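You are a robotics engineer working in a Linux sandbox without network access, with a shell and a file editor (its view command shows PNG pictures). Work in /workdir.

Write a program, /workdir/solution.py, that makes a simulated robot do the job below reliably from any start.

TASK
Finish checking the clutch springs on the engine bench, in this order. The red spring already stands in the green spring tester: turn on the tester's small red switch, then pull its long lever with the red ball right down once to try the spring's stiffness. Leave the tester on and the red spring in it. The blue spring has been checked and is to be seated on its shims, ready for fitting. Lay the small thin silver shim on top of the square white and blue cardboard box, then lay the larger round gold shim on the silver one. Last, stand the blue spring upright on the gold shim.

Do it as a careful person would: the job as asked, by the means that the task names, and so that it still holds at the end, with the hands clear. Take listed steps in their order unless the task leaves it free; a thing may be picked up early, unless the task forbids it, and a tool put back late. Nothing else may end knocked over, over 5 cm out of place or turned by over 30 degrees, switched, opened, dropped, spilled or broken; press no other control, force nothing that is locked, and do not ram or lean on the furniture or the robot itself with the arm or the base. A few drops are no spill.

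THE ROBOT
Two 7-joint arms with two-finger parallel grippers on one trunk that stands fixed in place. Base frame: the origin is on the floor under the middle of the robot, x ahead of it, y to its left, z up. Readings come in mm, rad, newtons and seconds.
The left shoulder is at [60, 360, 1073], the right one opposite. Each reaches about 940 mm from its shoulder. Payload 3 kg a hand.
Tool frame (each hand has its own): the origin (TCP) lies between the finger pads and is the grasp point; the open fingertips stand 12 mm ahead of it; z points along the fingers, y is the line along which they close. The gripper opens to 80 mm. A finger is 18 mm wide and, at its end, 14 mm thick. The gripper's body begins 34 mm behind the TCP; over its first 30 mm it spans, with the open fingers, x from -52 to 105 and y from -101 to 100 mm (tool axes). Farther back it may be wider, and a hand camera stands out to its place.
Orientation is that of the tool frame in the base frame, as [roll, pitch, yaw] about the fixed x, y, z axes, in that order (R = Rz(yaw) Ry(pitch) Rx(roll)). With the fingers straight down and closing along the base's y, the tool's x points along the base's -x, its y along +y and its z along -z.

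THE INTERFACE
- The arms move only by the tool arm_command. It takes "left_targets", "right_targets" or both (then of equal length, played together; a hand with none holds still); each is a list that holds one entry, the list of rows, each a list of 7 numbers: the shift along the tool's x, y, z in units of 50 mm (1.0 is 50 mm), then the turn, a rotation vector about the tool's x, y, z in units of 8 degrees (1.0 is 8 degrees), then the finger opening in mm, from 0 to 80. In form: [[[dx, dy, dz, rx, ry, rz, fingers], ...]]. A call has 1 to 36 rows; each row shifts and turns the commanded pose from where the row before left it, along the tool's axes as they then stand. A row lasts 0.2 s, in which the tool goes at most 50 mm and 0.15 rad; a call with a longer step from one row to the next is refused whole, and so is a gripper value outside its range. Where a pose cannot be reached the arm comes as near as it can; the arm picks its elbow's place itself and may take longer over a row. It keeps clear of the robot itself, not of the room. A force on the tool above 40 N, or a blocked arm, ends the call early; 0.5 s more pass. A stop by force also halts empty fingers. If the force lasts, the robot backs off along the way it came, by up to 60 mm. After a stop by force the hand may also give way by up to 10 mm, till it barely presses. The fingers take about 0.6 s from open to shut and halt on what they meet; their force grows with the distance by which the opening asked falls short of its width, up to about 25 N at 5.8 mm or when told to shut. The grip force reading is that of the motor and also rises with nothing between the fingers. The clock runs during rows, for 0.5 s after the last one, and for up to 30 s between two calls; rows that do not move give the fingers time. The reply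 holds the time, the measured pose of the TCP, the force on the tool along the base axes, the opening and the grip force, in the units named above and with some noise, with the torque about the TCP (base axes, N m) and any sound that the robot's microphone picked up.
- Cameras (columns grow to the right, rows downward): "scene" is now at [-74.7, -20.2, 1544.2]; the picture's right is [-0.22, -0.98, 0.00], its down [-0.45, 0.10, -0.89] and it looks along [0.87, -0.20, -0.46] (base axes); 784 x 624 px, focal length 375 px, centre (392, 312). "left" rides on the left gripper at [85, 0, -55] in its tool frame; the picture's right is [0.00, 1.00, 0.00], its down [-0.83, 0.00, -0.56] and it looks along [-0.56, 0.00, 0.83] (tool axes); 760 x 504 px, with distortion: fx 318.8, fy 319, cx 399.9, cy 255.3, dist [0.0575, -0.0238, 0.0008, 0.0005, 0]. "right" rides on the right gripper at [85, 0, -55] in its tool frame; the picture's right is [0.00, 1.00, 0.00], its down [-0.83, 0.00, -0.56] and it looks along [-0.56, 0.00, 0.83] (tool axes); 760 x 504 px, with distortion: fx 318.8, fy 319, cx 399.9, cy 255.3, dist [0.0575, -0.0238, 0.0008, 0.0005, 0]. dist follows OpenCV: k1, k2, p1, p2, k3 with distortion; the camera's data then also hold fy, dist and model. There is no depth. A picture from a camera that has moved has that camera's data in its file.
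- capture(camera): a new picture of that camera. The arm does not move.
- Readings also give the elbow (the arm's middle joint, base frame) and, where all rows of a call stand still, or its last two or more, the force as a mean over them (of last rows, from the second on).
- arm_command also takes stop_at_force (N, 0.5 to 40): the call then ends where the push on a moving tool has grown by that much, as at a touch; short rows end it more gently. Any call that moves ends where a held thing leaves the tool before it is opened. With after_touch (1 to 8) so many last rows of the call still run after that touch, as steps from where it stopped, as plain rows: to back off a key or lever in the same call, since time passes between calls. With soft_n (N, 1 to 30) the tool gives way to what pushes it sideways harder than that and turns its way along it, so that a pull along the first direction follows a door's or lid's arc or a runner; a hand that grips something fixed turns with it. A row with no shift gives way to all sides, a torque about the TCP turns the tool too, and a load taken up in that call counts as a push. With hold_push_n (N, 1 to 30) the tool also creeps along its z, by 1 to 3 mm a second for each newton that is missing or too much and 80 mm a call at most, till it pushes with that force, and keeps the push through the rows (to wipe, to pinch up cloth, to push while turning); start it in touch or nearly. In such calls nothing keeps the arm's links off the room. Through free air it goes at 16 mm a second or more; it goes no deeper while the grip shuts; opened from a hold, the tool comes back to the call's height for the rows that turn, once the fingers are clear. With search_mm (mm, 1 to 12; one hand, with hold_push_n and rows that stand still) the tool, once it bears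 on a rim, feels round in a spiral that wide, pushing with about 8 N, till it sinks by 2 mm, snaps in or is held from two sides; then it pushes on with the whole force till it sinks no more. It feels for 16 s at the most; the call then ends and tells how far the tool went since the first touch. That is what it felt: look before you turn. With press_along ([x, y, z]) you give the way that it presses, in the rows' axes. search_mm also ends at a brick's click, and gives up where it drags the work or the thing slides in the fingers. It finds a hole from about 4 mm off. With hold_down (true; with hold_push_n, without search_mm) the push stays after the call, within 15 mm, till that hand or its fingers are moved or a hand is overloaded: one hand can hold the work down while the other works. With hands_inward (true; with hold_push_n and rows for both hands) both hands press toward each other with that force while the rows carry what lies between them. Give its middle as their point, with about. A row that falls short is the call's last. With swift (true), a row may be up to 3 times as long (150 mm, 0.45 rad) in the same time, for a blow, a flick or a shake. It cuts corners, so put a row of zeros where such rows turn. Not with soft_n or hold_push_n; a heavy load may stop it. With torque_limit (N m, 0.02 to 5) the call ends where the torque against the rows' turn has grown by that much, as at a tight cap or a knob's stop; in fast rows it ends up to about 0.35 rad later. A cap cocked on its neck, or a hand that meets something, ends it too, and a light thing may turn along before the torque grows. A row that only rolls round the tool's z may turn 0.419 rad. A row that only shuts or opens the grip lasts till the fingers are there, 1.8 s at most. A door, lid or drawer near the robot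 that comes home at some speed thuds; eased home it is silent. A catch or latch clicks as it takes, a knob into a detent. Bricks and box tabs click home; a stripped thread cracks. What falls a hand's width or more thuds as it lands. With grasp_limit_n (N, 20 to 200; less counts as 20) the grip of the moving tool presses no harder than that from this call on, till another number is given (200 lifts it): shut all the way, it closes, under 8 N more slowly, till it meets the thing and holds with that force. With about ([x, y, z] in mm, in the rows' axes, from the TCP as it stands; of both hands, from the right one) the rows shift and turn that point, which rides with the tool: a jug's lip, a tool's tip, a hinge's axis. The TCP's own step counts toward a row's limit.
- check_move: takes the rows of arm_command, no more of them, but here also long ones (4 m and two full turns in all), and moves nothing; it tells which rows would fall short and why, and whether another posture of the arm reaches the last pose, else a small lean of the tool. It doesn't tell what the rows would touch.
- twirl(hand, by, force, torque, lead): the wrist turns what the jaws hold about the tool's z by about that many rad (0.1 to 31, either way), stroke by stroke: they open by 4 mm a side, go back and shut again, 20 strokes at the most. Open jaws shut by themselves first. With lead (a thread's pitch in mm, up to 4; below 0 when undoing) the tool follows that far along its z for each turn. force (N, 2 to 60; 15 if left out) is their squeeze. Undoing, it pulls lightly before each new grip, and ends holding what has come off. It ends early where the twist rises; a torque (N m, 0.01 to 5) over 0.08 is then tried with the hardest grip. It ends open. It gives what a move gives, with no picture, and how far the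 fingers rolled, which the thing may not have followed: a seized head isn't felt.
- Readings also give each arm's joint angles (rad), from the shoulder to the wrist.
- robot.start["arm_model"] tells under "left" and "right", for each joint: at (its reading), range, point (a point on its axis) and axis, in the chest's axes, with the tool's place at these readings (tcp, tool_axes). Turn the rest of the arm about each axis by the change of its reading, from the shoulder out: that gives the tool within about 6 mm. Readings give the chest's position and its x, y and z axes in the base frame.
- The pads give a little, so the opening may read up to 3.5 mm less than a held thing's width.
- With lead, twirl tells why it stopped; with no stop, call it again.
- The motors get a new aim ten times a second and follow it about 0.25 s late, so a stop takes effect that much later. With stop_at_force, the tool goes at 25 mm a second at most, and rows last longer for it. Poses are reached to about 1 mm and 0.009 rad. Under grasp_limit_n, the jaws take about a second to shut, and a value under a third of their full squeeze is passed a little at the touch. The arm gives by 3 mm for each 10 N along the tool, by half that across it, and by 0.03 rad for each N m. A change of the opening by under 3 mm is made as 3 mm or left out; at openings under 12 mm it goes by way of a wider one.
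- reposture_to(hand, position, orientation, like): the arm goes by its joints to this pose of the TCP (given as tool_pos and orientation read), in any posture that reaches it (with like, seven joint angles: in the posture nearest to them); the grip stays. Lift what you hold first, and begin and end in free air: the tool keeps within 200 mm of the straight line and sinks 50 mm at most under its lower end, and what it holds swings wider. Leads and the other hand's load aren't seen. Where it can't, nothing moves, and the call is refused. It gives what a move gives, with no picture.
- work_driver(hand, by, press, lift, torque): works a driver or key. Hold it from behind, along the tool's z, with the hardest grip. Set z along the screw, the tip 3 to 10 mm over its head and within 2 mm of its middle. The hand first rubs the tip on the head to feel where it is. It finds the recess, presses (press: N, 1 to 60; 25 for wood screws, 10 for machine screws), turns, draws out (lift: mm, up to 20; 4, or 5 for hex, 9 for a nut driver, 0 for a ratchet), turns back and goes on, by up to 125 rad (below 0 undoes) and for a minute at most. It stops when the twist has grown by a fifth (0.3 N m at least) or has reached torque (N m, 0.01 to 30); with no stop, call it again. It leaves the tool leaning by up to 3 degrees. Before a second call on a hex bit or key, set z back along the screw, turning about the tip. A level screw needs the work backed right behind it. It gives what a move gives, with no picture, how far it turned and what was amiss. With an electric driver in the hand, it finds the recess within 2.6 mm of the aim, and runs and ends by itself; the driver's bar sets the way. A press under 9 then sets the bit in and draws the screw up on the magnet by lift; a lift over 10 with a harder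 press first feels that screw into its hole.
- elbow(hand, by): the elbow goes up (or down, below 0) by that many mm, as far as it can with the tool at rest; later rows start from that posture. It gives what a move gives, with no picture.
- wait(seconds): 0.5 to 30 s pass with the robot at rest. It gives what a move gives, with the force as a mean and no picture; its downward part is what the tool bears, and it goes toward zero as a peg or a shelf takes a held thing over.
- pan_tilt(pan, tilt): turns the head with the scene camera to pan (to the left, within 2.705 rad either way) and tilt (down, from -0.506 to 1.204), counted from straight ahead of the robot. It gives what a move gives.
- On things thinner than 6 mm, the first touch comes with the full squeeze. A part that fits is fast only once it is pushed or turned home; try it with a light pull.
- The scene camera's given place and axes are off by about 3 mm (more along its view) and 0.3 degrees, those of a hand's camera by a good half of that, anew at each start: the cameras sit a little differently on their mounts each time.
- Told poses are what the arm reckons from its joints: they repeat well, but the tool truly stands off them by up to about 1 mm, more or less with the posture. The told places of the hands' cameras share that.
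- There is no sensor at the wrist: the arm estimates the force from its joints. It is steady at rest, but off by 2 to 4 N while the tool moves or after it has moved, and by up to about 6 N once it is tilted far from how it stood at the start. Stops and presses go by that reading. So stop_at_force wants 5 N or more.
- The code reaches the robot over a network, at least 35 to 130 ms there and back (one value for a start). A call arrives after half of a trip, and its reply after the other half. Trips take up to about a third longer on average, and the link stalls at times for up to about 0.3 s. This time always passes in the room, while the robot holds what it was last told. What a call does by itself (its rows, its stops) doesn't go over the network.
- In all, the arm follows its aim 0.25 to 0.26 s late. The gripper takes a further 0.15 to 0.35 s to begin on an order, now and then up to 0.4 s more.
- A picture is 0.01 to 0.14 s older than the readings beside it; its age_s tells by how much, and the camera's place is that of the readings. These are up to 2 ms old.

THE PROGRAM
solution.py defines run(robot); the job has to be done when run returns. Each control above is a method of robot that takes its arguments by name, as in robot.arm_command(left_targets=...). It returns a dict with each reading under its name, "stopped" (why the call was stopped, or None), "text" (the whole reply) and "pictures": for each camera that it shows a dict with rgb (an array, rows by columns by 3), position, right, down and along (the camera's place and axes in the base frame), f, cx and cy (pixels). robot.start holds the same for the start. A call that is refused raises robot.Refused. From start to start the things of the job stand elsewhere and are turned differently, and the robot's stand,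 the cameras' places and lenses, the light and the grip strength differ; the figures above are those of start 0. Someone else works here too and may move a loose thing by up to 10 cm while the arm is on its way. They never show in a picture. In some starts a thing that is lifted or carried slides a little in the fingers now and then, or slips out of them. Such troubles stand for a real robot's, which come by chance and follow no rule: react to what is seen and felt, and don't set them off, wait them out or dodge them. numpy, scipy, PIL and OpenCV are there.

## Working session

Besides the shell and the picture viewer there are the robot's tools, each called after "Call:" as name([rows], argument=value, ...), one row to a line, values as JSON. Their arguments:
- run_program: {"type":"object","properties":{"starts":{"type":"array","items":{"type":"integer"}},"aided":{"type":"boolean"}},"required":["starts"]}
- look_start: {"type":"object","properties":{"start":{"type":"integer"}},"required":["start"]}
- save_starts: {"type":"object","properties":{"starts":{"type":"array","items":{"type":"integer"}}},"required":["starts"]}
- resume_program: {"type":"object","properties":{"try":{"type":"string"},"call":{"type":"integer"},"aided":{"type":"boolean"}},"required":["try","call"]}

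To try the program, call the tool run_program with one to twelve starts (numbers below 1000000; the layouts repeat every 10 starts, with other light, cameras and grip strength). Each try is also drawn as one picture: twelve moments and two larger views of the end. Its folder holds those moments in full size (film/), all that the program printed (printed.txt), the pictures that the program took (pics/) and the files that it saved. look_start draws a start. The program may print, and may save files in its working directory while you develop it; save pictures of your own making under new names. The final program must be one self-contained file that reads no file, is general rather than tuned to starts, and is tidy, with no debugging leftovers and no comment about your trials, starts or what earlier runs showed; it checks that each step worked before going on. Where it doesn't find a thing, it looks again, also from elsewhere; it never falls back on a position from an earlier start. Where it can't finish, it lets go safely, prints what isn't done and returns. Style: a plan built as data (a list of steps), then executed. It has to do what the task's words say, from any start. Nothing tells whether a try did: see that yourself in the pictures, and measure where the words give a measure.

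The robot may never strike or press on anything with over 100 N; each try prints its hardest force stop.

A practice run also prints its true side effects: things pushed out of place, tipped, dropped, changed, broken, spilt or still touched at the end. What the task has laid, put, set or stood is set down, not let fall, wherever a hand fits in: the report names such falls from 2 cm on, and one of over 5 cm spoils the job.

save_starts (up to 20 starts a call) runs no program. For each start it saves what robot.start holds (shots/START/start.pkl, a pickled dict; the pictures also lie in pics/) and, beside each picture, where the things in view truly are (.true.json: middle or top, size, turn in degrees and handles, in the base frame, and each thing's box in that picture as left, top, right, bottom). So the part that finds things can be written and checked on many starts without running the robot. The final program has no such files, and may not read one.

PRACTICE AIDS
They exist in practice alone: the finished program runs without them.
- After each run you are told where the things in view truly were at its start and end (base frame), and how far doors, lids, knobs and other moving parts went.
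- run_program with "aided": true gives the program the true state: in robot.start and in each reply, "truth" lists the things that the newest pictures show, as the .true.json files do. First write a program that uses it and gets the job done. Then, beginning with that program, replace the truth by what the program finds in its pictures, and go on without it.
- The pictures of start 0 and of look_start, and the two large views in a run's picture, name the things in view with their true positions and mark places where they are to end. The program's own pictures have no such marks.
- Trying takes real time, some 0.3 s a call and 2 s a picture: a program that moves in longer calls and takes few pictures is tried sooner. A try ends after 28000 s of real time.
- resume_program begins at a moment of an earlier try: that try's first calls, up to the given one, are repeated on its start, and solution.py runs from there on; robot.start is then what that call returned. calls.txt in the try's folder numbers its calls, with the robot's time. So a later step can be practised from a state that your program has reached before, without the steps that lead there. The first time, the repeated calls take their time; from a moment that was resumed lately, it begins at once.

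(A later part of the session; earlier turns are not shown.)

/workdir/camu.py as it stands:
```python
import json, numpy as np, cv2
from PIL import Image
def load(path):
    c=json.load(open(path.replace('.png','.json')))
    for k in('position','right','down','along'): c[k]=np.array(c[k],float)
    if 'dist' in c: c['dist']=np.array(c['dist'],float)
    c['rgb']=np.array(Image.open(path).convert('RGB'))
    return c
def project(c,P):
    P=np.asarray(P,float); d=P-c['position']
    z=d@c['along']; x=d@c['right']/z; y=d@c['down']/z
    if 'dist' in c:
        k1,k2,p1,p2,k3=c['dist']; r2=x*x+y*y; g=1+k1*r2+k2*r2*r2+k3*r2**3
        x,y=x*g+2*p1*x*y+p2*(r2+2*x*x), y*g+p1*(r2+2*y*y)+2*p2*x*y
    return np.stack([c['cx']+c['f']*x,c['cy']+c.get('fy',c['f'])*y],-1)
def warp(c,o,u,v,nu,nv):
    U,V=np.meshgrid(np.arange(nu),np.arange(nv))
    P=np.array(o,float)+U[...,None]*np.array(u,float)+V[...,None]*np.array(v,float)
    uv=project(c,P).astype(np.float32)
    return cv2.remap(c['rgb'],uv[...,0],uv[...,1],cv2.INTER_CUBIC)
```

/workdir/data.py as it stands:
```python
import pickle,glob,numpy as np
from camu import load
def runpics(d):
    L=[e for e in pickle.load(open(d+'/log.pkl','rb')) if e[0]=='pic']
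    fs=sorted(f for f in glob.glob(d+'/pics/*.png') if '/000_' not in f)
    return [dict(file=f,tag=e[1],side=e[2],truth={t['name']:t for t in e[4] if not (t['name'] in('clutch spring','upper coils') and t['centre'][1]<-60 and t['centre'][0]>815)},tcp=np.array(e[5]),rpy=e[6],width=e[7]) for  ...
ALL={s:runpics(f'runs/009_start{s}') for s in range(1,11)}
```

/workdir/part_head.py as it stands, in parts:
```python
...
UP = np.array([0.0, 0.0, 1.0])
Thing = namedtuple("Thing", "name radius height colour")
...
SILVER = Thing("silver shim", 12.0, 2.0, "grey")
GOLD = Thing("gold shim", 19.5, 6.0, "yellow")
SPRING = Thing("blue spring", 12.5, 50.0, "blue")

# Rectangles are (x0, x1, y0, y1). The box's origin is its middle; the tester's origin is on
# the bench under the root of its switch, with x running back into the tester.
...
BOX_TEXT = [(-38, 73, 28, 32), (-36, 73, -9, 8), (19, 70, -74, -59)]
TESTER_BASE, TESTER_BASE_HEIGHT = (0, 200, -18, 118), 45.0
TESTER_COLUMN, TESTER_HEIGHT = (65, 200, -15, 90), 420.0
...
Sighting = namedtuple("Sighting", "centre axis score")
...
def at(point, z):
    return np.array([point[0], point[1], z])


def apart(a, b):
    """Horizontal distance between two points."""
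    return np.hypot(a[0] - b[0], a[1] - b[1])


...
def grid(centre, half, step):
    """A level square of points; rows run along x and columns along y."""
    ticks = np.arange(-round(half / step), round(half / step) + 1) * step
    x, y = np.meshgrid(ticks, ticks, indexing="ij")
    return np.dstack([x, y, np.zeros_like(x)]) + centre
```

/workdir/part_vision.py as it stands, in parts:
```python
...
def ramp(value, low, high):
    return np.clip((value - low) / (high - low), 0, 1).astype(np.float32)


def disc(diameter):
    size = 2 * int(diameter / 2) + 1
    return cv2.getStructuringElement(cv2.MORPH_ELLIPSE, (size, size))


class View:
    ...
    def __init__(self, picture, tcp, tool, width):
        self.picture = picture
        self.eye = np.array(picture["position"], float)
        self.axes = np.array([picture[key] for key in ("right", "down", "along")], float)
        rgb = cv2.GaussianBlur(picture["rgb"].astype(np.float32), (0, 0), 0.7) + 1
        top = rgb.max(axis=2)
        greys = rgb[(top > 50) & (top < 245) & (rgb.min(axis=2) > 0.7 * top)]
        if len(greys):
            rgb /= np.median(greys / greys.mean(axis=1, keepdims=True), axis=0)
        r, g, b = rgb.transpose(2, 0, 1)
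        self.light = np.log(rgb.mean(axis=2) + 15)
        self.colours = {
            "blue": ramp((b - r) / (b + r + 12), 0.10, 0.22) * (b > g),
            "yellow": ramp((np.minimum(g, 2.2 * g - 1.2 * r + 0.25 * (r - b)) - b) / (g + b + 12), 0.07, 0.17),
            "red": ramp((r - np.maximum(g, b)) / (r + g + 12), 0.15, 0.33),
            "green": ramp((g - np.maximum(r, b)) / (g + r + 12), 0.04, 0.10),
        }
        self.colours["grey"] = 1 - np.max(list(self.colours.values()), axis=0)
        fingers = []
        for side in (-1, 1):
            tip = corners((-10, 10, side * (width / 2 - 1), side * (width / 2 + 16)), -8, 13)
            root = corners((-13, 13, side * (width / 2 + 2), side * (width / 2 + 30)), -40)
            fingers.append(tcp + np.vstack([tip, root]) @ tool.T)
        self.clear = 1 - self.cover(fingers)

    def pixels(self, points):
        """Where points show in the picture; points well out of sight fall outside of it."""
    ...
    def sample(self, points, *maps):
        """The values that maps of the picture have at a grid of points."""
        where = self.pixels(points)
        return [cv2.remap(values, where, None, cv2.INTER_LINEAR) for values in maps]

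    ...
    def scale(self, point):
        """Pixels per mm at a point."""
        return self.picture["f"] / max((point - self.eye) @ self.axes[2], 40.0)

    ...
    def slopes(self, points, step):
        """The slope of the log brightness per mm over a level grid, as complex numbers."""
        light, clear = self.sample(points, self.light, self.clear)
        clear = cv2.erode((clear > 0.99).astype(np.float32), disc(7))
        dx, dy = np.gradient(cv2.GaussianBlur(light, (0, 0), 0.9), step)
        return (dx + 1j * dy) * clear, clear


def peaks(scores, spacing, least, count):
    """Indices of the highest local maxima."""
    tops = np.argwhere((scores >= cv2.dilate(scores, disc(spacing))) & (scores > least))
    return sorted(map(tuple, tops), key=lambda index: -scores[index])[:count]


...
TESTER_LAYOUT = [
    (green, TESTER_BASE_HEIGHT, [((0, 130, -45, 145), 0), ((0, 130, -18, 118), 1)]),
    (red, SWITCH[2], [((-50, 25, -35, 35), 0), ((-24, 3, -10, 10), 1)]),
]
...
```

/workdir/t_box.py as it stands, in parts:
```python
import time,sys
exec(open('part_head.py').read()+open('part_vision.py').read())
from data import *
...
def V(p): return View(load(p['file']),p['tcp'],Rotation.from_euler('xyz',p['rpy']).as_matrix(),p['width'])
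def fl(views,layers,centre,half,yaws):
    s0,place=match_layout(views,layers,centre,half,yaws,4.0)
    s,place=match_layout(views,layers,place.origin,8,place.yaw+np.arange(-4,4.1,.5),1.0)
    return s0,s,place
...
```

View /workdir/v/a.png

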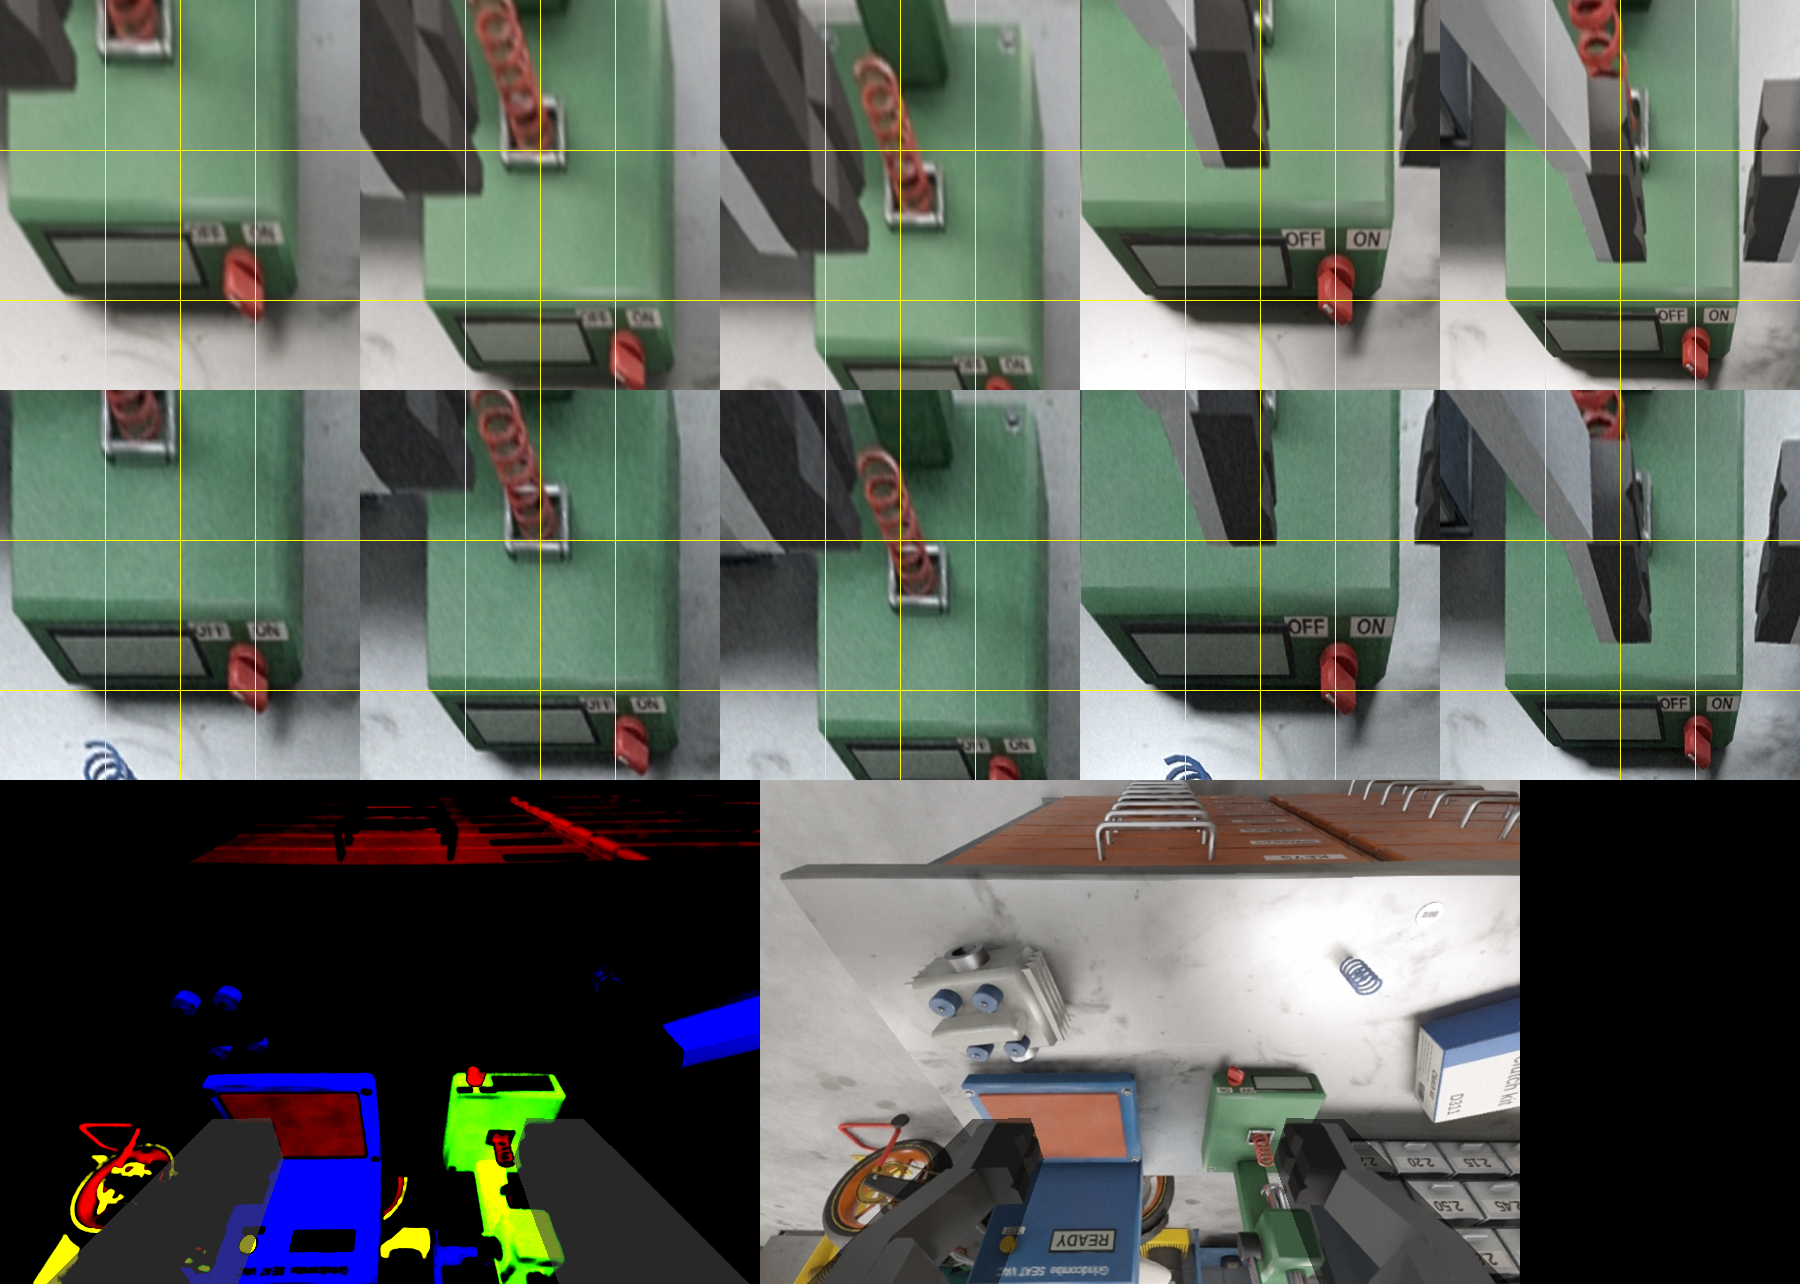

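```bash
cd /workdir; python3 - <<'E'
s=open('part_vision.py').read()
s=s.replace('''        self.colours = {
            "blue": ramp((b - r) / (b + r + 12), 0.10, 0.22) * (b > g),
            "yellow": ramp((np.minimum(g, 2.2 * g - 1.2 * r + 0.25 * (r - b)) - b) / (g + b + 12), 0.07, 0.17),
''','''        self.blueness = (b - r) / (b + r + 12) * (b > g)
        self.colours = {
            "blue": ramp(self.blueness, 0.10, 0.22),
            "yellow": ramp((np.minimum(r, g) - b) / (g + b + 12), 0.07, 0.15) * (r - g < 0.5 * (r - b)),
''')
s=s.replace('''    (green, TESTER_BASE_HEIGHT, [((0, 130, -45, 145), 0), ((0, 130, -18, 118), 1)]),
''','''    (green, TESTER_BASE_HEIGHT - 4, [((0, 90, -50, 150), 0), ((0, 90, -30, 130), 1)]),
    (green, 3.0, [((-20, 15, -15, 115), 0), ((0, 15, -15, 115), 1)]),
''')
s+='''
def find_shims(views, shim, support, centre, half):
    """Sightings of a shim lying at a height, by its round edge and its colour, the best first."""
    step = 0.5 if half < 100 else 1.0
    points = grid(at(centre, support + shim.height / 2), half + shim.radius + 6, step)
    offsets = grid(np.zeros(3), shim.radius + 4, step)
    offsets = offsets[..., 0] + 1j * offsets[..., 1]
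    ring = np.exp(-0.5 * ((np.abs(offsets) - shim.radius) / (0.5 + step / 2)) ** 2)
    ring = (ring / ring.sum()).astype(np.float32)
    rim = ring * np.exp(2j * np.angle(offsets))
    face = (np.abs(offsets) < shim.radius - 2).astype(np.float32)
    total, weight = 0.0, 0.0
    for view in views:
        slopes, clear = view.slopes(points, step)
        edges = slopes ** 2 / (np.abs(slopes) ** 2 + 0.012 ** 2)
        roundness = (cv2.filter2D(edges.real, -1, rim.real) + cv2.filter2D(edges.imag, -1, rim.imag))
        colour = cv2.filter2D(view.sample(points, view.colours[shim.colour])[0], -1, face / face.sum())
        nearness = (150 / np.linalg.norm(points - view.eye, axis=2)) ** 3
        total = total + roundness * ramp(colour, 0.3, 0.7) * nearness
        weight = weight + cv2.filter2D(clear, -1, ring) * nearness
        floor = 0.6 * nearness if view is views[0] else np.minimum(floor, 0.6 * nearness)
    scores = (total / np.maximum(weight, floor)).astype(np.float32)
    return [Sighting(points[index], UP, scores[index]) for index in peaks(scores, 30 / step, 0.2, 5)]
'''
open('part_vision.py','w').write(s)
s=open('part_head.py').read()
s=s.replace('(0, 200, -18, 118)','(0, 200, -30, 130)')
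open('part_head.py','w').write(s)
E
cat > t_shim.py <<'E'
from t_box import *
for s in range(1,11):
    P=ALL[s]; k=np.array(P[1]['truth']['spring tester switch']['pivot'])
    s0,sc,pl=fl([V(P[0])],TESTER_LAYOUT,[700,-200],300,range(-30,31,5))
    print(s,'tester %.2f %.2f'%(s0,sc),(pl.origin-k)[:2].round(1),pl.yaw)
for shim,n in((SILVER,'2.00 mm valve shim'),(GOLD,'ride height shim')):
  for s in range(1,11):
    P=ALL[s]; sv=[p for p in P if p['tag']=='survey']; t=[p['truth'][n] for p in sv if n in p['truth']][0]['centre']
    t0=time.time(); S=find_shims([V(p) for p in sv],shim,880,[650,150],450)
    print(s,' '.join('%.2f%s'%(x.score,'*' if apart(x.centre,t)<8 else '') for x in S),end=' |')
    for p in P:
        if n in p['truth'] and (p['tag'].split()[0] in('mid','look','hover','placed','after') and n in p['tag'] or p['tag']=={SILVER:'over ride height shim',GOLD:'over clutch spring'}[shim]):
            t=np.array(p['truth'][n]['centre']); S=find_shims([V(p)],shim,t[2]-shim.height/2,t,80)
            good=[x for x in S if apart(x.centre,t)<6]; bad=[x for x in S if apart(x.centre,t)>=6]
            print(' %s %.2f/%.2f e%.0f'%(p['tag'][0],good[0].score if good else 0,bad[0].score if bad else 0,apart(good[0].centre,t) if good else 9),end='')
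    print()
E
python3 t_shim.py
```

```text
1 tester 0.77 0.77 [-1. -5.] 0.5
2 tester 0.77 0.78 [1. 0.] 1.5
3 tester 0.78 0.78 [-4. -1.] 1.0
4 tester 0.73 0.73 [-3. -3.] 0.0
5 tester 0.75 0.74 [-1. -3.] 0.0
6 tester 0.69 0.69 [-2. -2.] 0.0
7 tester 0.75 0.76 [ 2. -4.] 0.0
8 tester 0.77 0.76 [5. 1.] 3.0
9 tester 0.73 0.72 [-2. -5.] 0.0
10 tester 0.79 0.78 [4. 0.] 2.0
1 0.67* 0.53 0.50 0.47 0.44 | m 0.86/0.48 e1 l 0.74/0.42 e1 h 0.68/0.49 e2 p 0.73/0.33 e1 a 0.73/0.40 e2 o 0.56/0.35 e1
2 0.62* 0.49 0.44 0.43 0.42 | m 0.83/0.48 e3 l 0.71/0.45 e2 h 0.61/0.41 e2 m 0.95/0.40 e4 l 0.86/0.42 e4 h 0.62/0.51 e5 o 0.39/0.36 e1
3 0.55 0.54* 0.51 0.49 0.47 | m 0.79/0.38 e2 l 0.71/0.36 e2 h 0.64/0.51 e3 p 0.72/0.39 e1 a 0.70/0.37 e2 o 0.61/0.42 e3
4 0.66* 0.51 0.50 0.48 0.47 | m 0.85/0.27 e1 l 0.83/0.47 e2 h 0.74/0.39 e2 p 0.71/0.42 e3 a 0.74/0.52 e2 o 0.46/0.45 e4
5 0.69* 0.56 0.46 0.45 0.45 | m 0.83/0.39 e2 l 0.75/0.38 e2 h 0.55/0.42 e1 p 0.66/0.48 e3 a 0.67/0.52 e2
6 0.51 0.47* 0.45 0.43 0.43 | m 0.85/0.44 e2 l 0.70/0.41 e2 h 0.66/0.48 e1 p 0.69/0.43 e3 a 0.77/0.38 e2 o 0.69/0.39 e1
7 0.74* 0.50 0.46 0.42 0.42 | m 0.94/0.52 e2 l 0.89/0.46 e2 h 0.75/0.50 e2 p 0.74/0.51 e1 a 0.75/0.43 e2 o 0.66/0.43 e1
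8 0.61* 0.53 0.48 0.47 0.46 | m 0.89/0.45 e2 l 0.79/0.42 e2 h 0.64/0.36 e2 p 0.75/0.40 e2 a 0.83/0.57 e1 o 0.61/0.42 e2
9 0.68* 0.51 0.50 0.49 0.43 | m 0.91/0.37 e1 l 0.84/0.51 e1 h 0.59/0.38 e2 p 0.70/0.43 e0 a 0.73/0.39 e1 o 0.69/0.47 e1
10 0.68* 0.55 0.50 0.50 0.49 | m 0.87/0.25 e2 l 0.81/0.27 e2 h 0.66/0.55 e2 p 0.68/0.33 e2 a 0.72/0.40 e2 o 0.62/0.34 e3
1 0.69* 0.23 | m 0.82/0.00 e0 l 0.82/0.00 e0 h 0.72/0.00 e1 p 0.80/0.00 e1 a 0.71/0.00 e3 o 0.70/0.00 e2
2 0.62* | m 0.36/0.00 e4 l 0.47/0.00 e4 h 0.69/0.00 e5 p 0.65/0.00 e5 a 0.73/0.00 e5 o 0.65/0.00 e6
3 0.44* | m 0.51/0.00 e3 l 0.59/0.00 e4 h 0.49/0.00 e4 p 0.59/0.00 e4 a 0.71/0.00 e4 o 0.55/0.00 e5
4 0.44* | m 0.76/0.00 e3 l 0.76/0.00 e3 h 0.61/0.00 e4 p 0.67/0.00 e4 a 0.62/0.00 e3 o 0.69/0.00 e5
5 0.48* 0.26 | m 0.00/0.00 e9 l 0.00/0.00 e9 h 0.57/0.00 e1 m 0.00/0.00 e9 l 0.21/0.00 e1 h 0.63/0.00 e0 o 0.00/0.00 e9
6  | m 0.56/0.00 e1 l 0.00/0.47 e9 h 0.00/0.37 e9 p 0.50/0.00 e2 a 0.70/0.00 e0 o 0.59/0.00 e1
7 0.47* | m 0.81/0.00 e0 l 0.82/0.00 e0 h 0.70/0.00 e1 p 0.69/0.00 e1 a 0.71/0.00 e1 o 0.71/0.00 e1
8 0.45* 0.21 0.21 | m 0.76/0.00 e2 l 0.67/0.00 e3 h 0.49/0.00 e3 p 0.53/0.00 e3 a 0.75/0.00 e4 o 0.47/0.00 e5
9 0.30* | m 0.71/0.00 e2 l 0.74/0.00 e2 h 0.41/0.00 e6 p 0.71/0.00 e2 a 0.81/0.00 e2 o 0.66/0.00 e4
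10 0.57* | m 0.78/0.00 e3 l 0.79/0.00 e3 h 0.65/0.00 e4 p 0.79/0.00 e3 a 0.80/0.00 e3 o 0.57/0.00 e4
```

```bash
cd /workdir; cat > t_v.py <<'E'
from t_box import *
from camu import warp
from PIL import Image
rows=[]
for n,key,dz in(('ride height shim','yellow',0),('clutch spring','b',12)):
  for s in (2,3,5,6,9):
    row=[]
    for p in ALL[s]:
        if n in p['truth'] and (p['tag']=='survey' or n in p['tag'] and p['tag'].split()[0] in('mid','hover','over','after')):
            v=V(p); q=np.array(p['truth'][n]['centre'])+[0,0,dz]
            u=v.pixels(q[None])[0]; h=40*v.scale(q)
            M=np.array([[2*h/110,0,u[0]-h],[0,2*h/110,u[1]-h]],np.float32)
            W=lambda im:cv2.warpAffine(im,M,(110,110),flags=cv2.INTER_LINEAR|cv2.WARP_INVERSE_MAP)
            m=v.colours[key] if key=='yellow' else ramp(v.blueness,0,0.25)
            row+= [W(v.picture['rgb']),np.dstack([W((m*255).astype(np.uint8))]*3)]
    row=row[:14]; row+=[np.zeros((110,110,3),np.uint8)]*(14-len(row)); rows.append(np.hstack(row))
Image.fromarray(np.vstack(rows)).save('v/a.png')
E
python3 t_v.py
```

```text
(no output)
```

View /workdir/v/a.png

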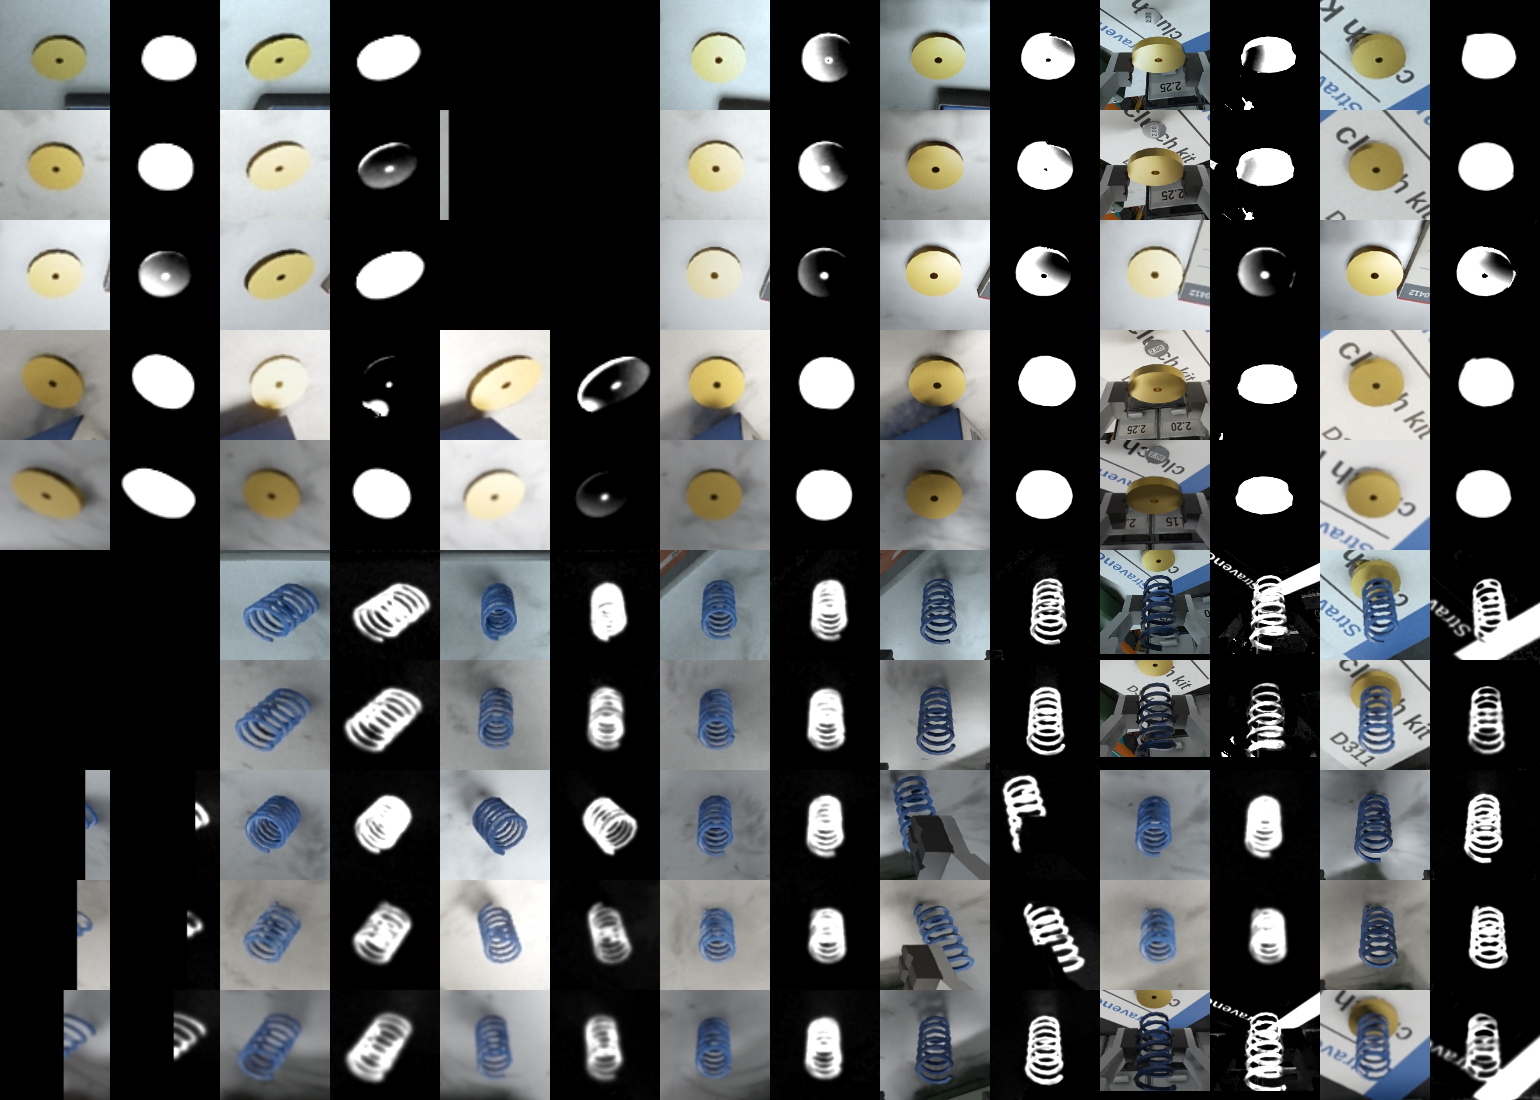

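```bash
cd /workdir; python3 - <<'E'
s=open('part_vision.py').read()
s=s[:s.index('\ndef find_shims')]
s=s.replace("self.light = np.log(rgb.mean(axis=2) + 15)","self.light = np.log(rgb.min(axis=2) + 15)")
s=s.replace('''            "yellow": ramp((np.minimum(r, g) - b) / (g + b + 12), 0.07, 0.15) * (r - g < 0.5 * (r - b)),
''','''            "yellow": ramp(yellowness, 0.06, 0.13) * (r - g < 0.6 * (r - b)),
''')
s=s.replace('''        self.colours = {''','''        yellowness = (np.minimum(r, g) - b) / np.minimum(g + b + 12, 3 * np.maximum(280 - b, 25))
        self.colours = {''')
s+='''
def ring_kernel(radius, step):
    """Complex weights that answer to edges running round a circle."""
    points = grid(np.zeros(3), radius + 3, step)
    offsets = points[..., 0] + 1j * points[..., 1]
    ring = np.exp(-0.5 * ((np.abs(offsets) - radius) / (0.3 + step / 2)) ** 2)
    return (ring / ring.sum() * np.exp(2j * np.angle(offsets))).astype(np.complex64)


def find_shims(views, shim, support, centre, half):
    """Sightings of a shim that lies at a height, by its round edges and its colour, the best first."""
    step = 0.5 if half < 100 else 1.0
    points = grid(at(centre, support + shim.height), half + shim.radius + 8, step)
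    total, weight = 0.0, 1e-9
    for view in views:
        slopes, clear = view.slopes(points, step)
        edges = slopes ** 2 / (np.abs(slopes) ** 2 + 0.025 ** 2)

        def roundness(radius):
            kernel = ring_kernel(radius, step)
            return cv2.filter2D(edges.real, -1, kernel.real) + cv2.filter2D(edges.imag, -1, kernel.imag)

        def mean(values, radius):
            kernel = disc(2 * radius / step).astype(np.float32)
            return cv2.filter2D(values, -1, kernel / kernel.sum())

        seen = cv2.filter2D(clear, -1, np.abs(ring_kernel(shim.radius, step)))
        score = (roundness(shim.radius) - 0.5 * np.maximum(roundness(shim.radius + 5), 0)) / np.maximum(seen, 0.7)
        if shim is GOLD:
            score = (score + roundness(GOLD_HOLE)) / 2
        else:
            score *= 0.6 + 0.4 * ramp(mean(np.abs(edges), SILVER_LABEL), 0.25, 0.6)
        score *= ramp(mean(view.sample(points, view.colours[shim.colour])[0], shim.radius - 2), 0.15, 0.6)
        trust = ramp(seen, 0.5, 0.8) / np.linalg.norm(points - view.eye, axis=2) ** 3 * 1e7
        total, weight = total + score * trust, weight + trust
    scores = (total / weight).astype(np.float32)
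    return [Sighting(points[index] - UP * shim.height / 2, UP, scores[index])
            for index in peaks(scores, 30 / step, 0.2, 5)]
'''
open('part_vision.py','w').write(s)
s=open('part_head.py').read()
s=s.replace('''SPRING = Thing("blue spring", 12.5, 50.0, "blue")
''','''SPRING = Thing("blue spring", 12.5, 50.0, "blue")
SILVER_LABEL, GOLD_HOLE = 7.0, 2.8
''')
open('part_head.py','w').write(s)
E
sed -i '2,5d' t_shim.py; python3 t_shim.py
```

```text
1 0.51* 0.34 0.33 0.31 0.31 | m 0.84/0.42 e2 l 0.74/0.39 e2 h 0.66/0.43 e2 p 0.71/0.31 e1 a 0.70/0.32 e3 o 0.51/0.32 e2
2 0.44* 0.41 0.38 0.33 0.33 | m 0.79/0.27 e3 l 0.69/0.29 e2 h 0.60/0.28 e2 m 0.91/0.35 e4 l 0.82/0.34 e3 h 0.58/0.38 e3 o 0.36/0.32 e4
3 0.39 0.38* 0.35 0.34 0.34 | m 0.78/0.24 e1 l 0.72/0.26 e0 h 0.66/0.32 e2 p 0.72/0.30 e0 a 0.67/0.32 e1 o 0.61/0.35 e2
4 0.44* 0.43 0.42 0.34 0.33 | m 0.83/0.00 e1 l 0.84/0.32 e1 h 0.78/0.30 e1 p 0.69/0.31 e2 a 0.71/0.31 e1 o 0.40/0.37 e1
5 0.59* 0.39 0.33 0.33 0.32 | m 0.79/0.30 e3 l 0.74/0.32 e3 h 0.54/0.39 e2 p 0.62/0.47 e4 a 0.65/0.36 e3
6 0.41 0.40 0.39* 0.35 0.33 | m 0.82/0.46 e3 l 0.66/0.44 e3 h 0.59/0.50 e2 p 0.66/0.29 e3 a 0.73/0.34 e3 o 0.69/0.33 e2
7 0.46* 0.38 0.38 0.34 0.33 | m 0.92/0.43 e3 l 0.89/0.30 e3 h 0.79/0.27 e2 p 0.70/0.35 e2 a 0.70/0.33 e2 o 0.62/0.44 e2
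8 0.51* 0.41 0.40 0.39 0.39 | m 0.88/0.23 e2 l 0.78/0.30 e2 h 0.62/0.00 e2 p 0.75/0.33 e2 a 0.80/0.44 e2 o 0.58/0.36 e1
9 0.59* 0.42 0.37 0.34 0.30 | m 0.89/0.25 e2 l 0.86/0.33 e1 h 0.57/0.22 e1 p 0.68/0.33 e1 a 0.70/0.35 e1 o 0.70/0.37 e1
10 0.54* 0.44 0.39 0.36 0.34 | m 0.84/0.00 e1 l 0.80/0.00 e2 h 0.68/0.37 e2 p 0.66/0.31 e1 a 0.69/0.34 e1 o 0.58/0.27 e2
1 0.59* | m 0.82/0.00 e2 l 0.86/0.00 e2 h 0.89/0.00 e1 p 0.85/0.00 e0 a 0.72/0.00 e2 o 0.79/0.00 e1
2 0.77* | m 0.81/0.00 e3 l 0.83/0.00 e3 h 0.85/0.00 e3 p 0.75/0.00 e3 a 0.73/0.00 e4 o 0.69/0.00 e3
3 0.73* | m 0.83/0.00 e1 l 0.84/0.00 e2 h 0.84/0.00 e2 p 0.82/0.00 e2 a 0.79/0.00 e2 o 0.79/0.00 e2
4 0.67* 0.20 | m 0.85/0.00 e2 l 0.85/0.00 e2 h 0.89/0.00 e2 p 0.83/0.00 e2 a 0.75/0.00 e1 o 0.78/0.00 e2
5 0.65* 0.22 | m 0.77/0.00 e2 l 0.82/0.00 e2 h 0.85/0.00 e2 m 0.82/0.00 e2 l 0.83/0.00 e2 h 0.84/0.00 e2 o 0.00/0.00 e9
6 0.31* | m 0.72/0.27 e2 l 0.77/0.00 e2 h 0.76/0.24 e2 p 0.80/0.00 e3 a 0.79/0.00 e2 o 0.81/0.00 e2
7 0.58* | m 0.85/0.00 e3 l 0.87/0.00 e2 h 0.86/0.00 e1 p 0.80/0.00 e2 a 0.76/0.00 e2 o 0.80/0.00 e2
8 0.55* | m 0.87/0.00 e2 l 0.87/0.00 e2 h 0.81/0.00 e2 p 0.80/0.24 e2 a 0.81/0.00 e2 o 0.79/0.00 e2
9 0.64* | m 0.84/0.00 e1 l 0.85/0.00 e1 h 0.83/0.00 e1 p 0.81/0.00 e1 a 0.82/0.00 e2 o 0.79/0.00 e2
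10 0.78* | m 0.67/0.00 e3 l 0.82/0.00 e2 h 0.84/0.00 e2 p 0.86/0.00 e2 a 0.82/0.00 e2 o 0.79/0.00 e2
```

```bash
cd /workdir; cat > t_v.py <<'E'
from t_box import *
from camu import warp
from PIL import Image
n='2.00 mm valve shim'; out=[]
for s in range(1,11):
    for p in ALL[s]:
        if n in p['truth'] and (p['tag']=='survey' or p['tag'].split()[0] in('mid','look','hover','placed','after') and n in p['tag'] or p['tag']=='over ride height shim'):
            t=np.array(p['truth'][n]['centre']); v=V(p)
            S=find_shims([v],SILVER,t[2]-1,t if p['tag']!='survey' else [650,150],80 if p['tag']!='survey' else 450)
            if p['tag']=='survey': print(s,['%.2f%s'%(x.score,'*' if apart(x.centre,t)<8 else '') for x in S[:3]],end=' ')
            for x in S:
                if apart(x.centre,t)>8 and x.score>0.36:
                    w=warp(v.picture,x.centre+[25,25,1],[0,-0.5,0],[-0.5,0,0],100,100).copy(); cv2.putText(w,'%d %s %.2f'%(s,p['tag'][:3],x.score),(2,10),0,0.35,(255,0,255)); out.append((x.score,w))
    print()
out.sort(key=lambda x:-x[0]); W=[w for _,w in out[:42]]; W+=[np.zeros((100,100,3),np.uint8)]*(42-len(W))
Image.fromarray(np.vstack([np.hstack(W[i:i+14]) for i in range(0,42,14)])).save('v/a.png')
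E
python3 t_v.py
```

```text
1 ['0.44', '0.42', '0.42'] 1 ['0.53*', '0.42', '0.38'] 1 ['0.64*', '0.42', '0.42'] 
2 ['0.58*', '0.47', '0.46'] 2 ['0.63*', '0.46', '0.46'] 2 ['0.59', '0.53*', '0.49'] 
3 ['0.56*', '0.51', '0.39'] 3 ['0.45', '0.42', '0.40'] 3 ['0.53', '0.49', '0.45'] 
4 ['0.79*', '0.50', '0.49'] 4 ['0.53*', '0.45', '0.44'] 4 ['0.63', '0.53', '0.44'] 
5 ['0.61*', '0.51', '0.46'] 5 ['0.80*', '0.50', '0.49'] 5 ['0.58', '0.55', '0.50'] 
6 ['0.51', '0.42', '0.40'] 6 ['0.78*', '0.44', '0.41'] 6 ['0.53', '0.49', '0.46'] 
7 ['0.57*', '0.42', '0.42'] 7 ['0.68*', '0.55', '0.39'] 7 ['0.57', '0.52', '0.43'] 
8 ['0.57*', '0.47', '0.47'] 8 ['0.81*', '0.55', '0.52'] 8 ['0.56', '0.52', '0.48'] 
9 ['0.60*', '0.45', '0.44'] 9 ['0.85*', '0.58', '0.37'] 9 ['0.51', '0.45', '0.43'] 
10 ['0.55*', '0.47', '0.41'] 10 ['0.72*', '0.57', '0.50'] 10 ['0.47', '0.45', '0.44'] 
```

View /workdir/v/a.png

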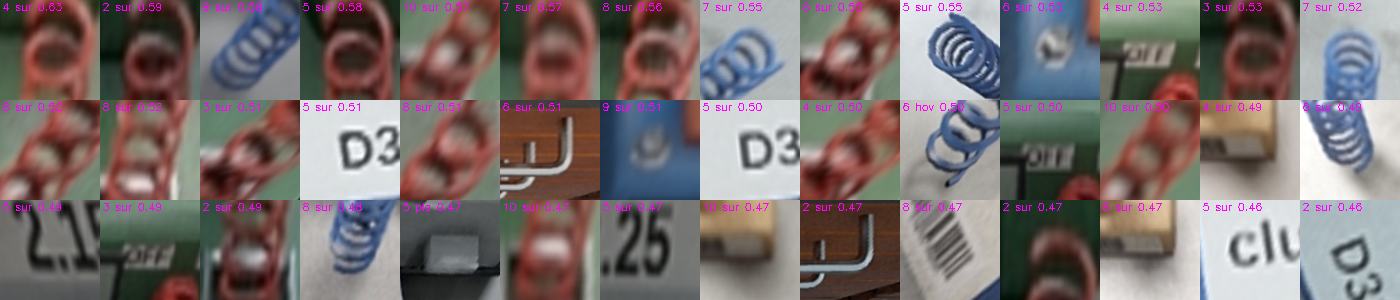

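```bash
cd /workdir; python3 - <<'E'
s=open('part_vision.py').read()
s=s[:s.index('\ndef ring_kernel')]
s+='''
def roundness(edges, clear, radius, step):
    """How well edges run all round a circle about each point, and how much of that circle is seen."""
    points = grid(np.zeros(3), radius + 3, step)
    angle = np.arctan2(points[..., 1], points[..., 0])
    ring = np.exp(-0.5 * ((np.linalg.norm(points, axis=2) - radius) / (0.3 + step / 2)) ** 2)
    total = seen = 0.0
    for middle in np.arange(6) * np.pi / 3:
        arc = ring * np.maximum(np.cos(angle - middle), 0) ** 6
        arc /= arc.sum()
        along = (cv2.filter2D(edges.real, -1, arc * np.cos(2 * angle))
                 + cv2.filter2D(edges.imag, -1, arc * np.sin(2 * angle)))
        total, seen = total + 1.6 * along - 0.6 * along * np.abs(along), seen + cv2.filter2D(clear, -1, arc)
    return total / np.maximum(seen, 4.2), seen / 6


def spread(values, radius):
    """The mean over a disc about each point."""
    kernel = disc(2 * radius).astype(np.float32)
    return cv2.filter2D(values, -1, kernel / kernel.sum())


def find_shims(views, shim, support, centre, half):
    """Sightings of a shim that lies at a height, by its round edges and its colour, the best first."""
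    step = 0.5 if half < 100 else 1.0
    points = grid(at(centre, support + shim.height), half + shim.radius + 8, step)
    maps = []
    for view in views:
        slopes, clear = view.slopes(points, step)
        edges = slopes ** 2 / (np.abs(slopes) ** 2 + 0.025 ** 2)
        score, seen = roundness(edges, clear, shim.radius, step)
        colour = spread(view.sample(points, view.colours[shim.colour])[0], shim.radius / step)
        if shim is GOLD:
            score = (score + roundness(edges, clear, GOLD_HOLE, step)[0]) / 2 * ramp(colour, 0.15, 0.6)
        else:
            label = ramp(spread(np.abs(edges), SILVER_LABEL / step), 0.25, 0.6)
            score = score * (0.7 + 0.3 * label) * ramp(colour, 0.6, 0.95)
        maps.append(score * ramp(seen, 0.4, 0.6))
    scores = np.max(maps, axis=0).astype(np.float32)
    return [Sighting(points[index] - UP * shim.height / 2, UP, scores[index])
            for index in peaks(scores, 30 / step, 0.2, 12)]
'''
s=s.replace('''        self.colours["grey"] = 1 - np.max(list(self.colours.values()), axis=0)
''','''        self.colours["grey"] = 1 - ramp(np.ptp(rgb, axis=2) / (top + 20), 0.12, 0.25)
''')
open('part_vision.py','w').write(s)
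E
cat > t_sil.py <<'E'
from t_box import *
from camu import warp
from PIL import Image
n='2.00 mm valve shim'; out=[]; R={}
for s in range(1,11):
    for p in ALL[s]:
        if n in p['truth'] and (p['tag']=='survey' or p['tag'].split()[0] in('mid','look','hover','placed','after') and n in p['tag'] or p['tag']=='over ride height shim'):
            t=np.array(p['truth'][n]['centre']); v=V(p)
            S=find_shims([v],SILVER,t[2]-1,t if p['tag']!='survey' else [650,150],80 if p['tag']!='survey' else 450)
            g=max([x.score for x in S if apart(x.centre,t)<8]+[0]); b=max([x.score for x in S if apart(x.centre,t)>8]+[0])
            R.setdefault(p['tag'][:4],[]).append((g,b))
            for x in S:
                if apart(x.centre,t)>8 and x.score>0.36:
                    w=warp(v.picture,x.centre+[25,25,1],[0,-0.5,0],[-0.5,0,0],100,100).copy(); cv2.putText(w,'%d %s %.2f'%(s,p['tag'][:3],x.score),(2,10),0,0.35,(255,0,255)); out.append((x.score,w))
for k,v in R.items(): print(k,'true',np.sort([g for g,b in v]).round(2)[:14],'false',np.sort([b for g,b in v])[::-1][:5].round(2))
out.sort(key=lambda x:-x[0]); W=[w for _,w in out[:28]]; W+=[np.zeros((100,100,3),np.uint8)]*(28-len(W))
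Image.fromarray(np.vstack([np.hstack(W[i:i+14]) for i in range(0,28,14)])).save('v/a.png')
E
python3 t_sil.py
```

```text
surv true [0.   0.   0.   0.   0.   0.   0.45 0.46 0.49 0.54 0.56 0.68 0.68 0.69] false [0.64 0.62 0.61 0.6  0.59]
mid  true [0.85 0.88 0.88 0.9  0.91 0.91 0.92 0.94 0.95 0.96 0.98] false [0.61 0.51 0.41 0.41 0.35]
look true [0.8  0.82 0.82 0.82 0.87 0.87 0.89 0.9  0.93 0.94 0.95] false [0.5  0.49 0.48 0.44 0.43]
hove true [0.67 0.67 0.72 0.72 0.74 0.76 0.76 0.78 0.81 0.88 0.89] false [0.61 0.58 0.56 0.54 0.53]
plac true [0.79 0.8  0.81 0.83 0.83 0.83 0.85 0.85 0.87] false [0.76 0.49 0.48 0.48 0.46]
afte true [0.79 0.8  0.81 0.82 0.82 0.83 0.84 0.86 0.9 ] false [0.58 0.47 0.47 0.46 0.46]
over true [0.5  0.56 0.66 0.71 0.73 0.74 0.78 0.82 0.82] false [0.55 0.5  0.49 0.47 0.47]
```

View /workdir/v/a.png

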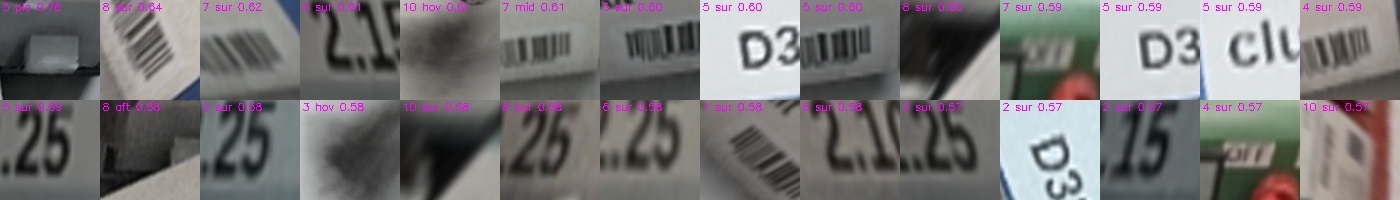

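```bash
cd /workdir; python3 - <<'E'
s=open('part_vision.py').read()
a=s.index('def roundness'); b=s.index('def spread')
s=s[:a]+'''def roundness(slopes, clear, radius, step):
    """How well edges run round a circle about each point, and how much of that circle is seen."""
    points = grid(np.zeros(3), radius + 3, step)
    angle = np.arctan2(points[..., 1], points[..., 0])
    ring = np.exp(-0.5 * ((np.linalg.norm(points, axis=2) - radius) / (0.3 + step / 2)) ** 2)
    ring /= ring.sum()
    strength, direction = edge_strength(slopes), np.angle(slopes)
    total = sum(share * cv2.filter2D(strength * wave(order * direction), -1, ring * wave(order * angle))
                for order, share in ((2, 0.3), (4, 0.4), (6, 0.3)) for wave in (np.cos, np.sin))
    seen = cv2.filter2D(clear, -1, ring)
    return total / np.maximum(seen, 0.7), seen


def edge_strength(slopes):
    return np.abs(slopes) ** 2 / (np.abs(slopes) ** 2 + 0.02 ** 2)


'''+s[b:]
s=s.replace('''        edges = slopes ** 2 / (np.abs(slopes) ** 2 + 0.025 ** 2)
        score, seen = roundness(edges,''','''        score, seen = roundness(slopes,''').replace("roundness(edges, clear, GOLD","roundness(slopes, clear, GOLD").replace("spread(np.abs(edges),","spread(edge_strength(slopes),")
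s=s.replace('''        dx, dy = np.gradient(cv2.GaussianBlur(light, (0, 0), 0.9), step)
        return (dx + 1j * dy) * clear, clear''','''        dx, dy = (slope - 0.7 * cv2.GaussianBlur(slope * clear, (0, 0), 3 / step)
                  for slope in np.gradient(cv2.GaussianBlur(light, (0, 0), 0.6 / step ** 0.5 + 0.4), step))
        return (dx + 1j * dy) * clear, clear''')
open('part_vision.py','w').write(s)
E
python3 t_sil.py; sed -i 's/for shim,n in((SILVER.*/for shim,n in((GOLD,"ride height shim"),):/' t_shim.py; python3 t_shim.py
```

```text
surv true [0.   0.   0.   0.   0.21 0.26 0.28 0.29 0.29 0.3  0.31 0.39 0.43 0.43] false [0.34 0.34 0.31 0.3  0.3 ]
mid  true [0.64 0.65 0.67 0.68 0.7  0.72 0.75 0.76 0.77 0.82 0.88] false [0.25 0.22 0.   0.   0.  ]
look true [0.54 0.56 0.57 0.58 0.59 0.62 0.67 0.7  0.72 0.73 0.74] false [0.24 0.   0.   0.   0.  ]
hove true [0.4  0.45 0.46 0.46 0.48 0.49 0.49 0.5  0.53 0.62 0.63] false [0.26 0.23 0.22 0.   0.  ]
plac true [0.51 0.55 0.55 0.59 0.6  0.6  0.6  0.6  0.6 ] false [0.3  0.29 0.25 0.24 0.24]
afte true [0.5  0.53 0.57 0.59 0.62 0.63 0.63 0.63 0.7 ] false [0.23 0.23 0.23 0.22 0.21]
over true [0.33 0.34 0.35 0.41 0.46 0.47 0.5  0.51 0.54] false [0.25 0.25 0.24 0.24 0.24]
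1 0.85* | m 0.76/0.00 e2 l 0.87/0.00 e2 h 0.89/0.00 e1 p 0.84/0.00 e0 a 0.73/0.00 e2 o 0.86/0.00 e1
2 0.80* | m 0.80/0.00 e3 l 0.84/0.00 e3 h 0.88/0.00 e3 p 0.73/0.00 e3 a 0.68/0.00 e3 o 0.71/0.00 e3
3 0.73* | m 0.80/0.00 e1 l 0.85/0.00 e2 h 0.85/0.00 e2 p 0.83/0.00 e2 a 0.82/0.00 e2 o 0.77/0.00 e2
4 0.73* | m 0.82/0.00 e2 l 0.82/0.00 e2 h 0.88/0.00 e2 p 0.77/0.00 e2 a 0.79/0.00 e1 o 0.72/0.00 e2
5 0.77* | m 0.76/0.00 e2 l 0.82/0.00 e2 h 0.87/0.00 e2 m 0.78/0.00 e2 l 0.81/0.00 e2 h 0.86/0.00 e2 o 0.00/0.00 e9
6 0.75* | m 0.74/0.00 e2 l 0.76/0.00 e2 h 0.76/0.00 e2 p 0.77/0.00 e3 a 0.80/0.00 e2 o 0.80/0.00 e2
7 0.69* | m 0.86/0.00 e3 l 0.87/0.00 e2 h 0.88/0.00 e1 p 0.80/0.00 e2 a 0.79/0.00 e2 o 0.75/0.00 e2
8 0.78* | m 0.88/0.00 e2 l 0.85/0.00 e2 h 0.80/0.00 e2 p 0.77/0.00 e1 a 0.81/0.00 e2 o 0.77/0.00 e2
9 0.70* | m 0.83/0.00 e1 l 0.86/0.00 e1 h 0.84/0.00 e1 p 0.87/0.00 e1 a 0.85/0.00 e2 o 0.83/0.00 e2
10 0.79* | m 0.56/0.00 e3 l 0.72/0.00 e2 h 0.85/0.00 e2 p 0.84/0.00 e2 a 0.75/0.00 e2 o 0.78/0.00 e2
```

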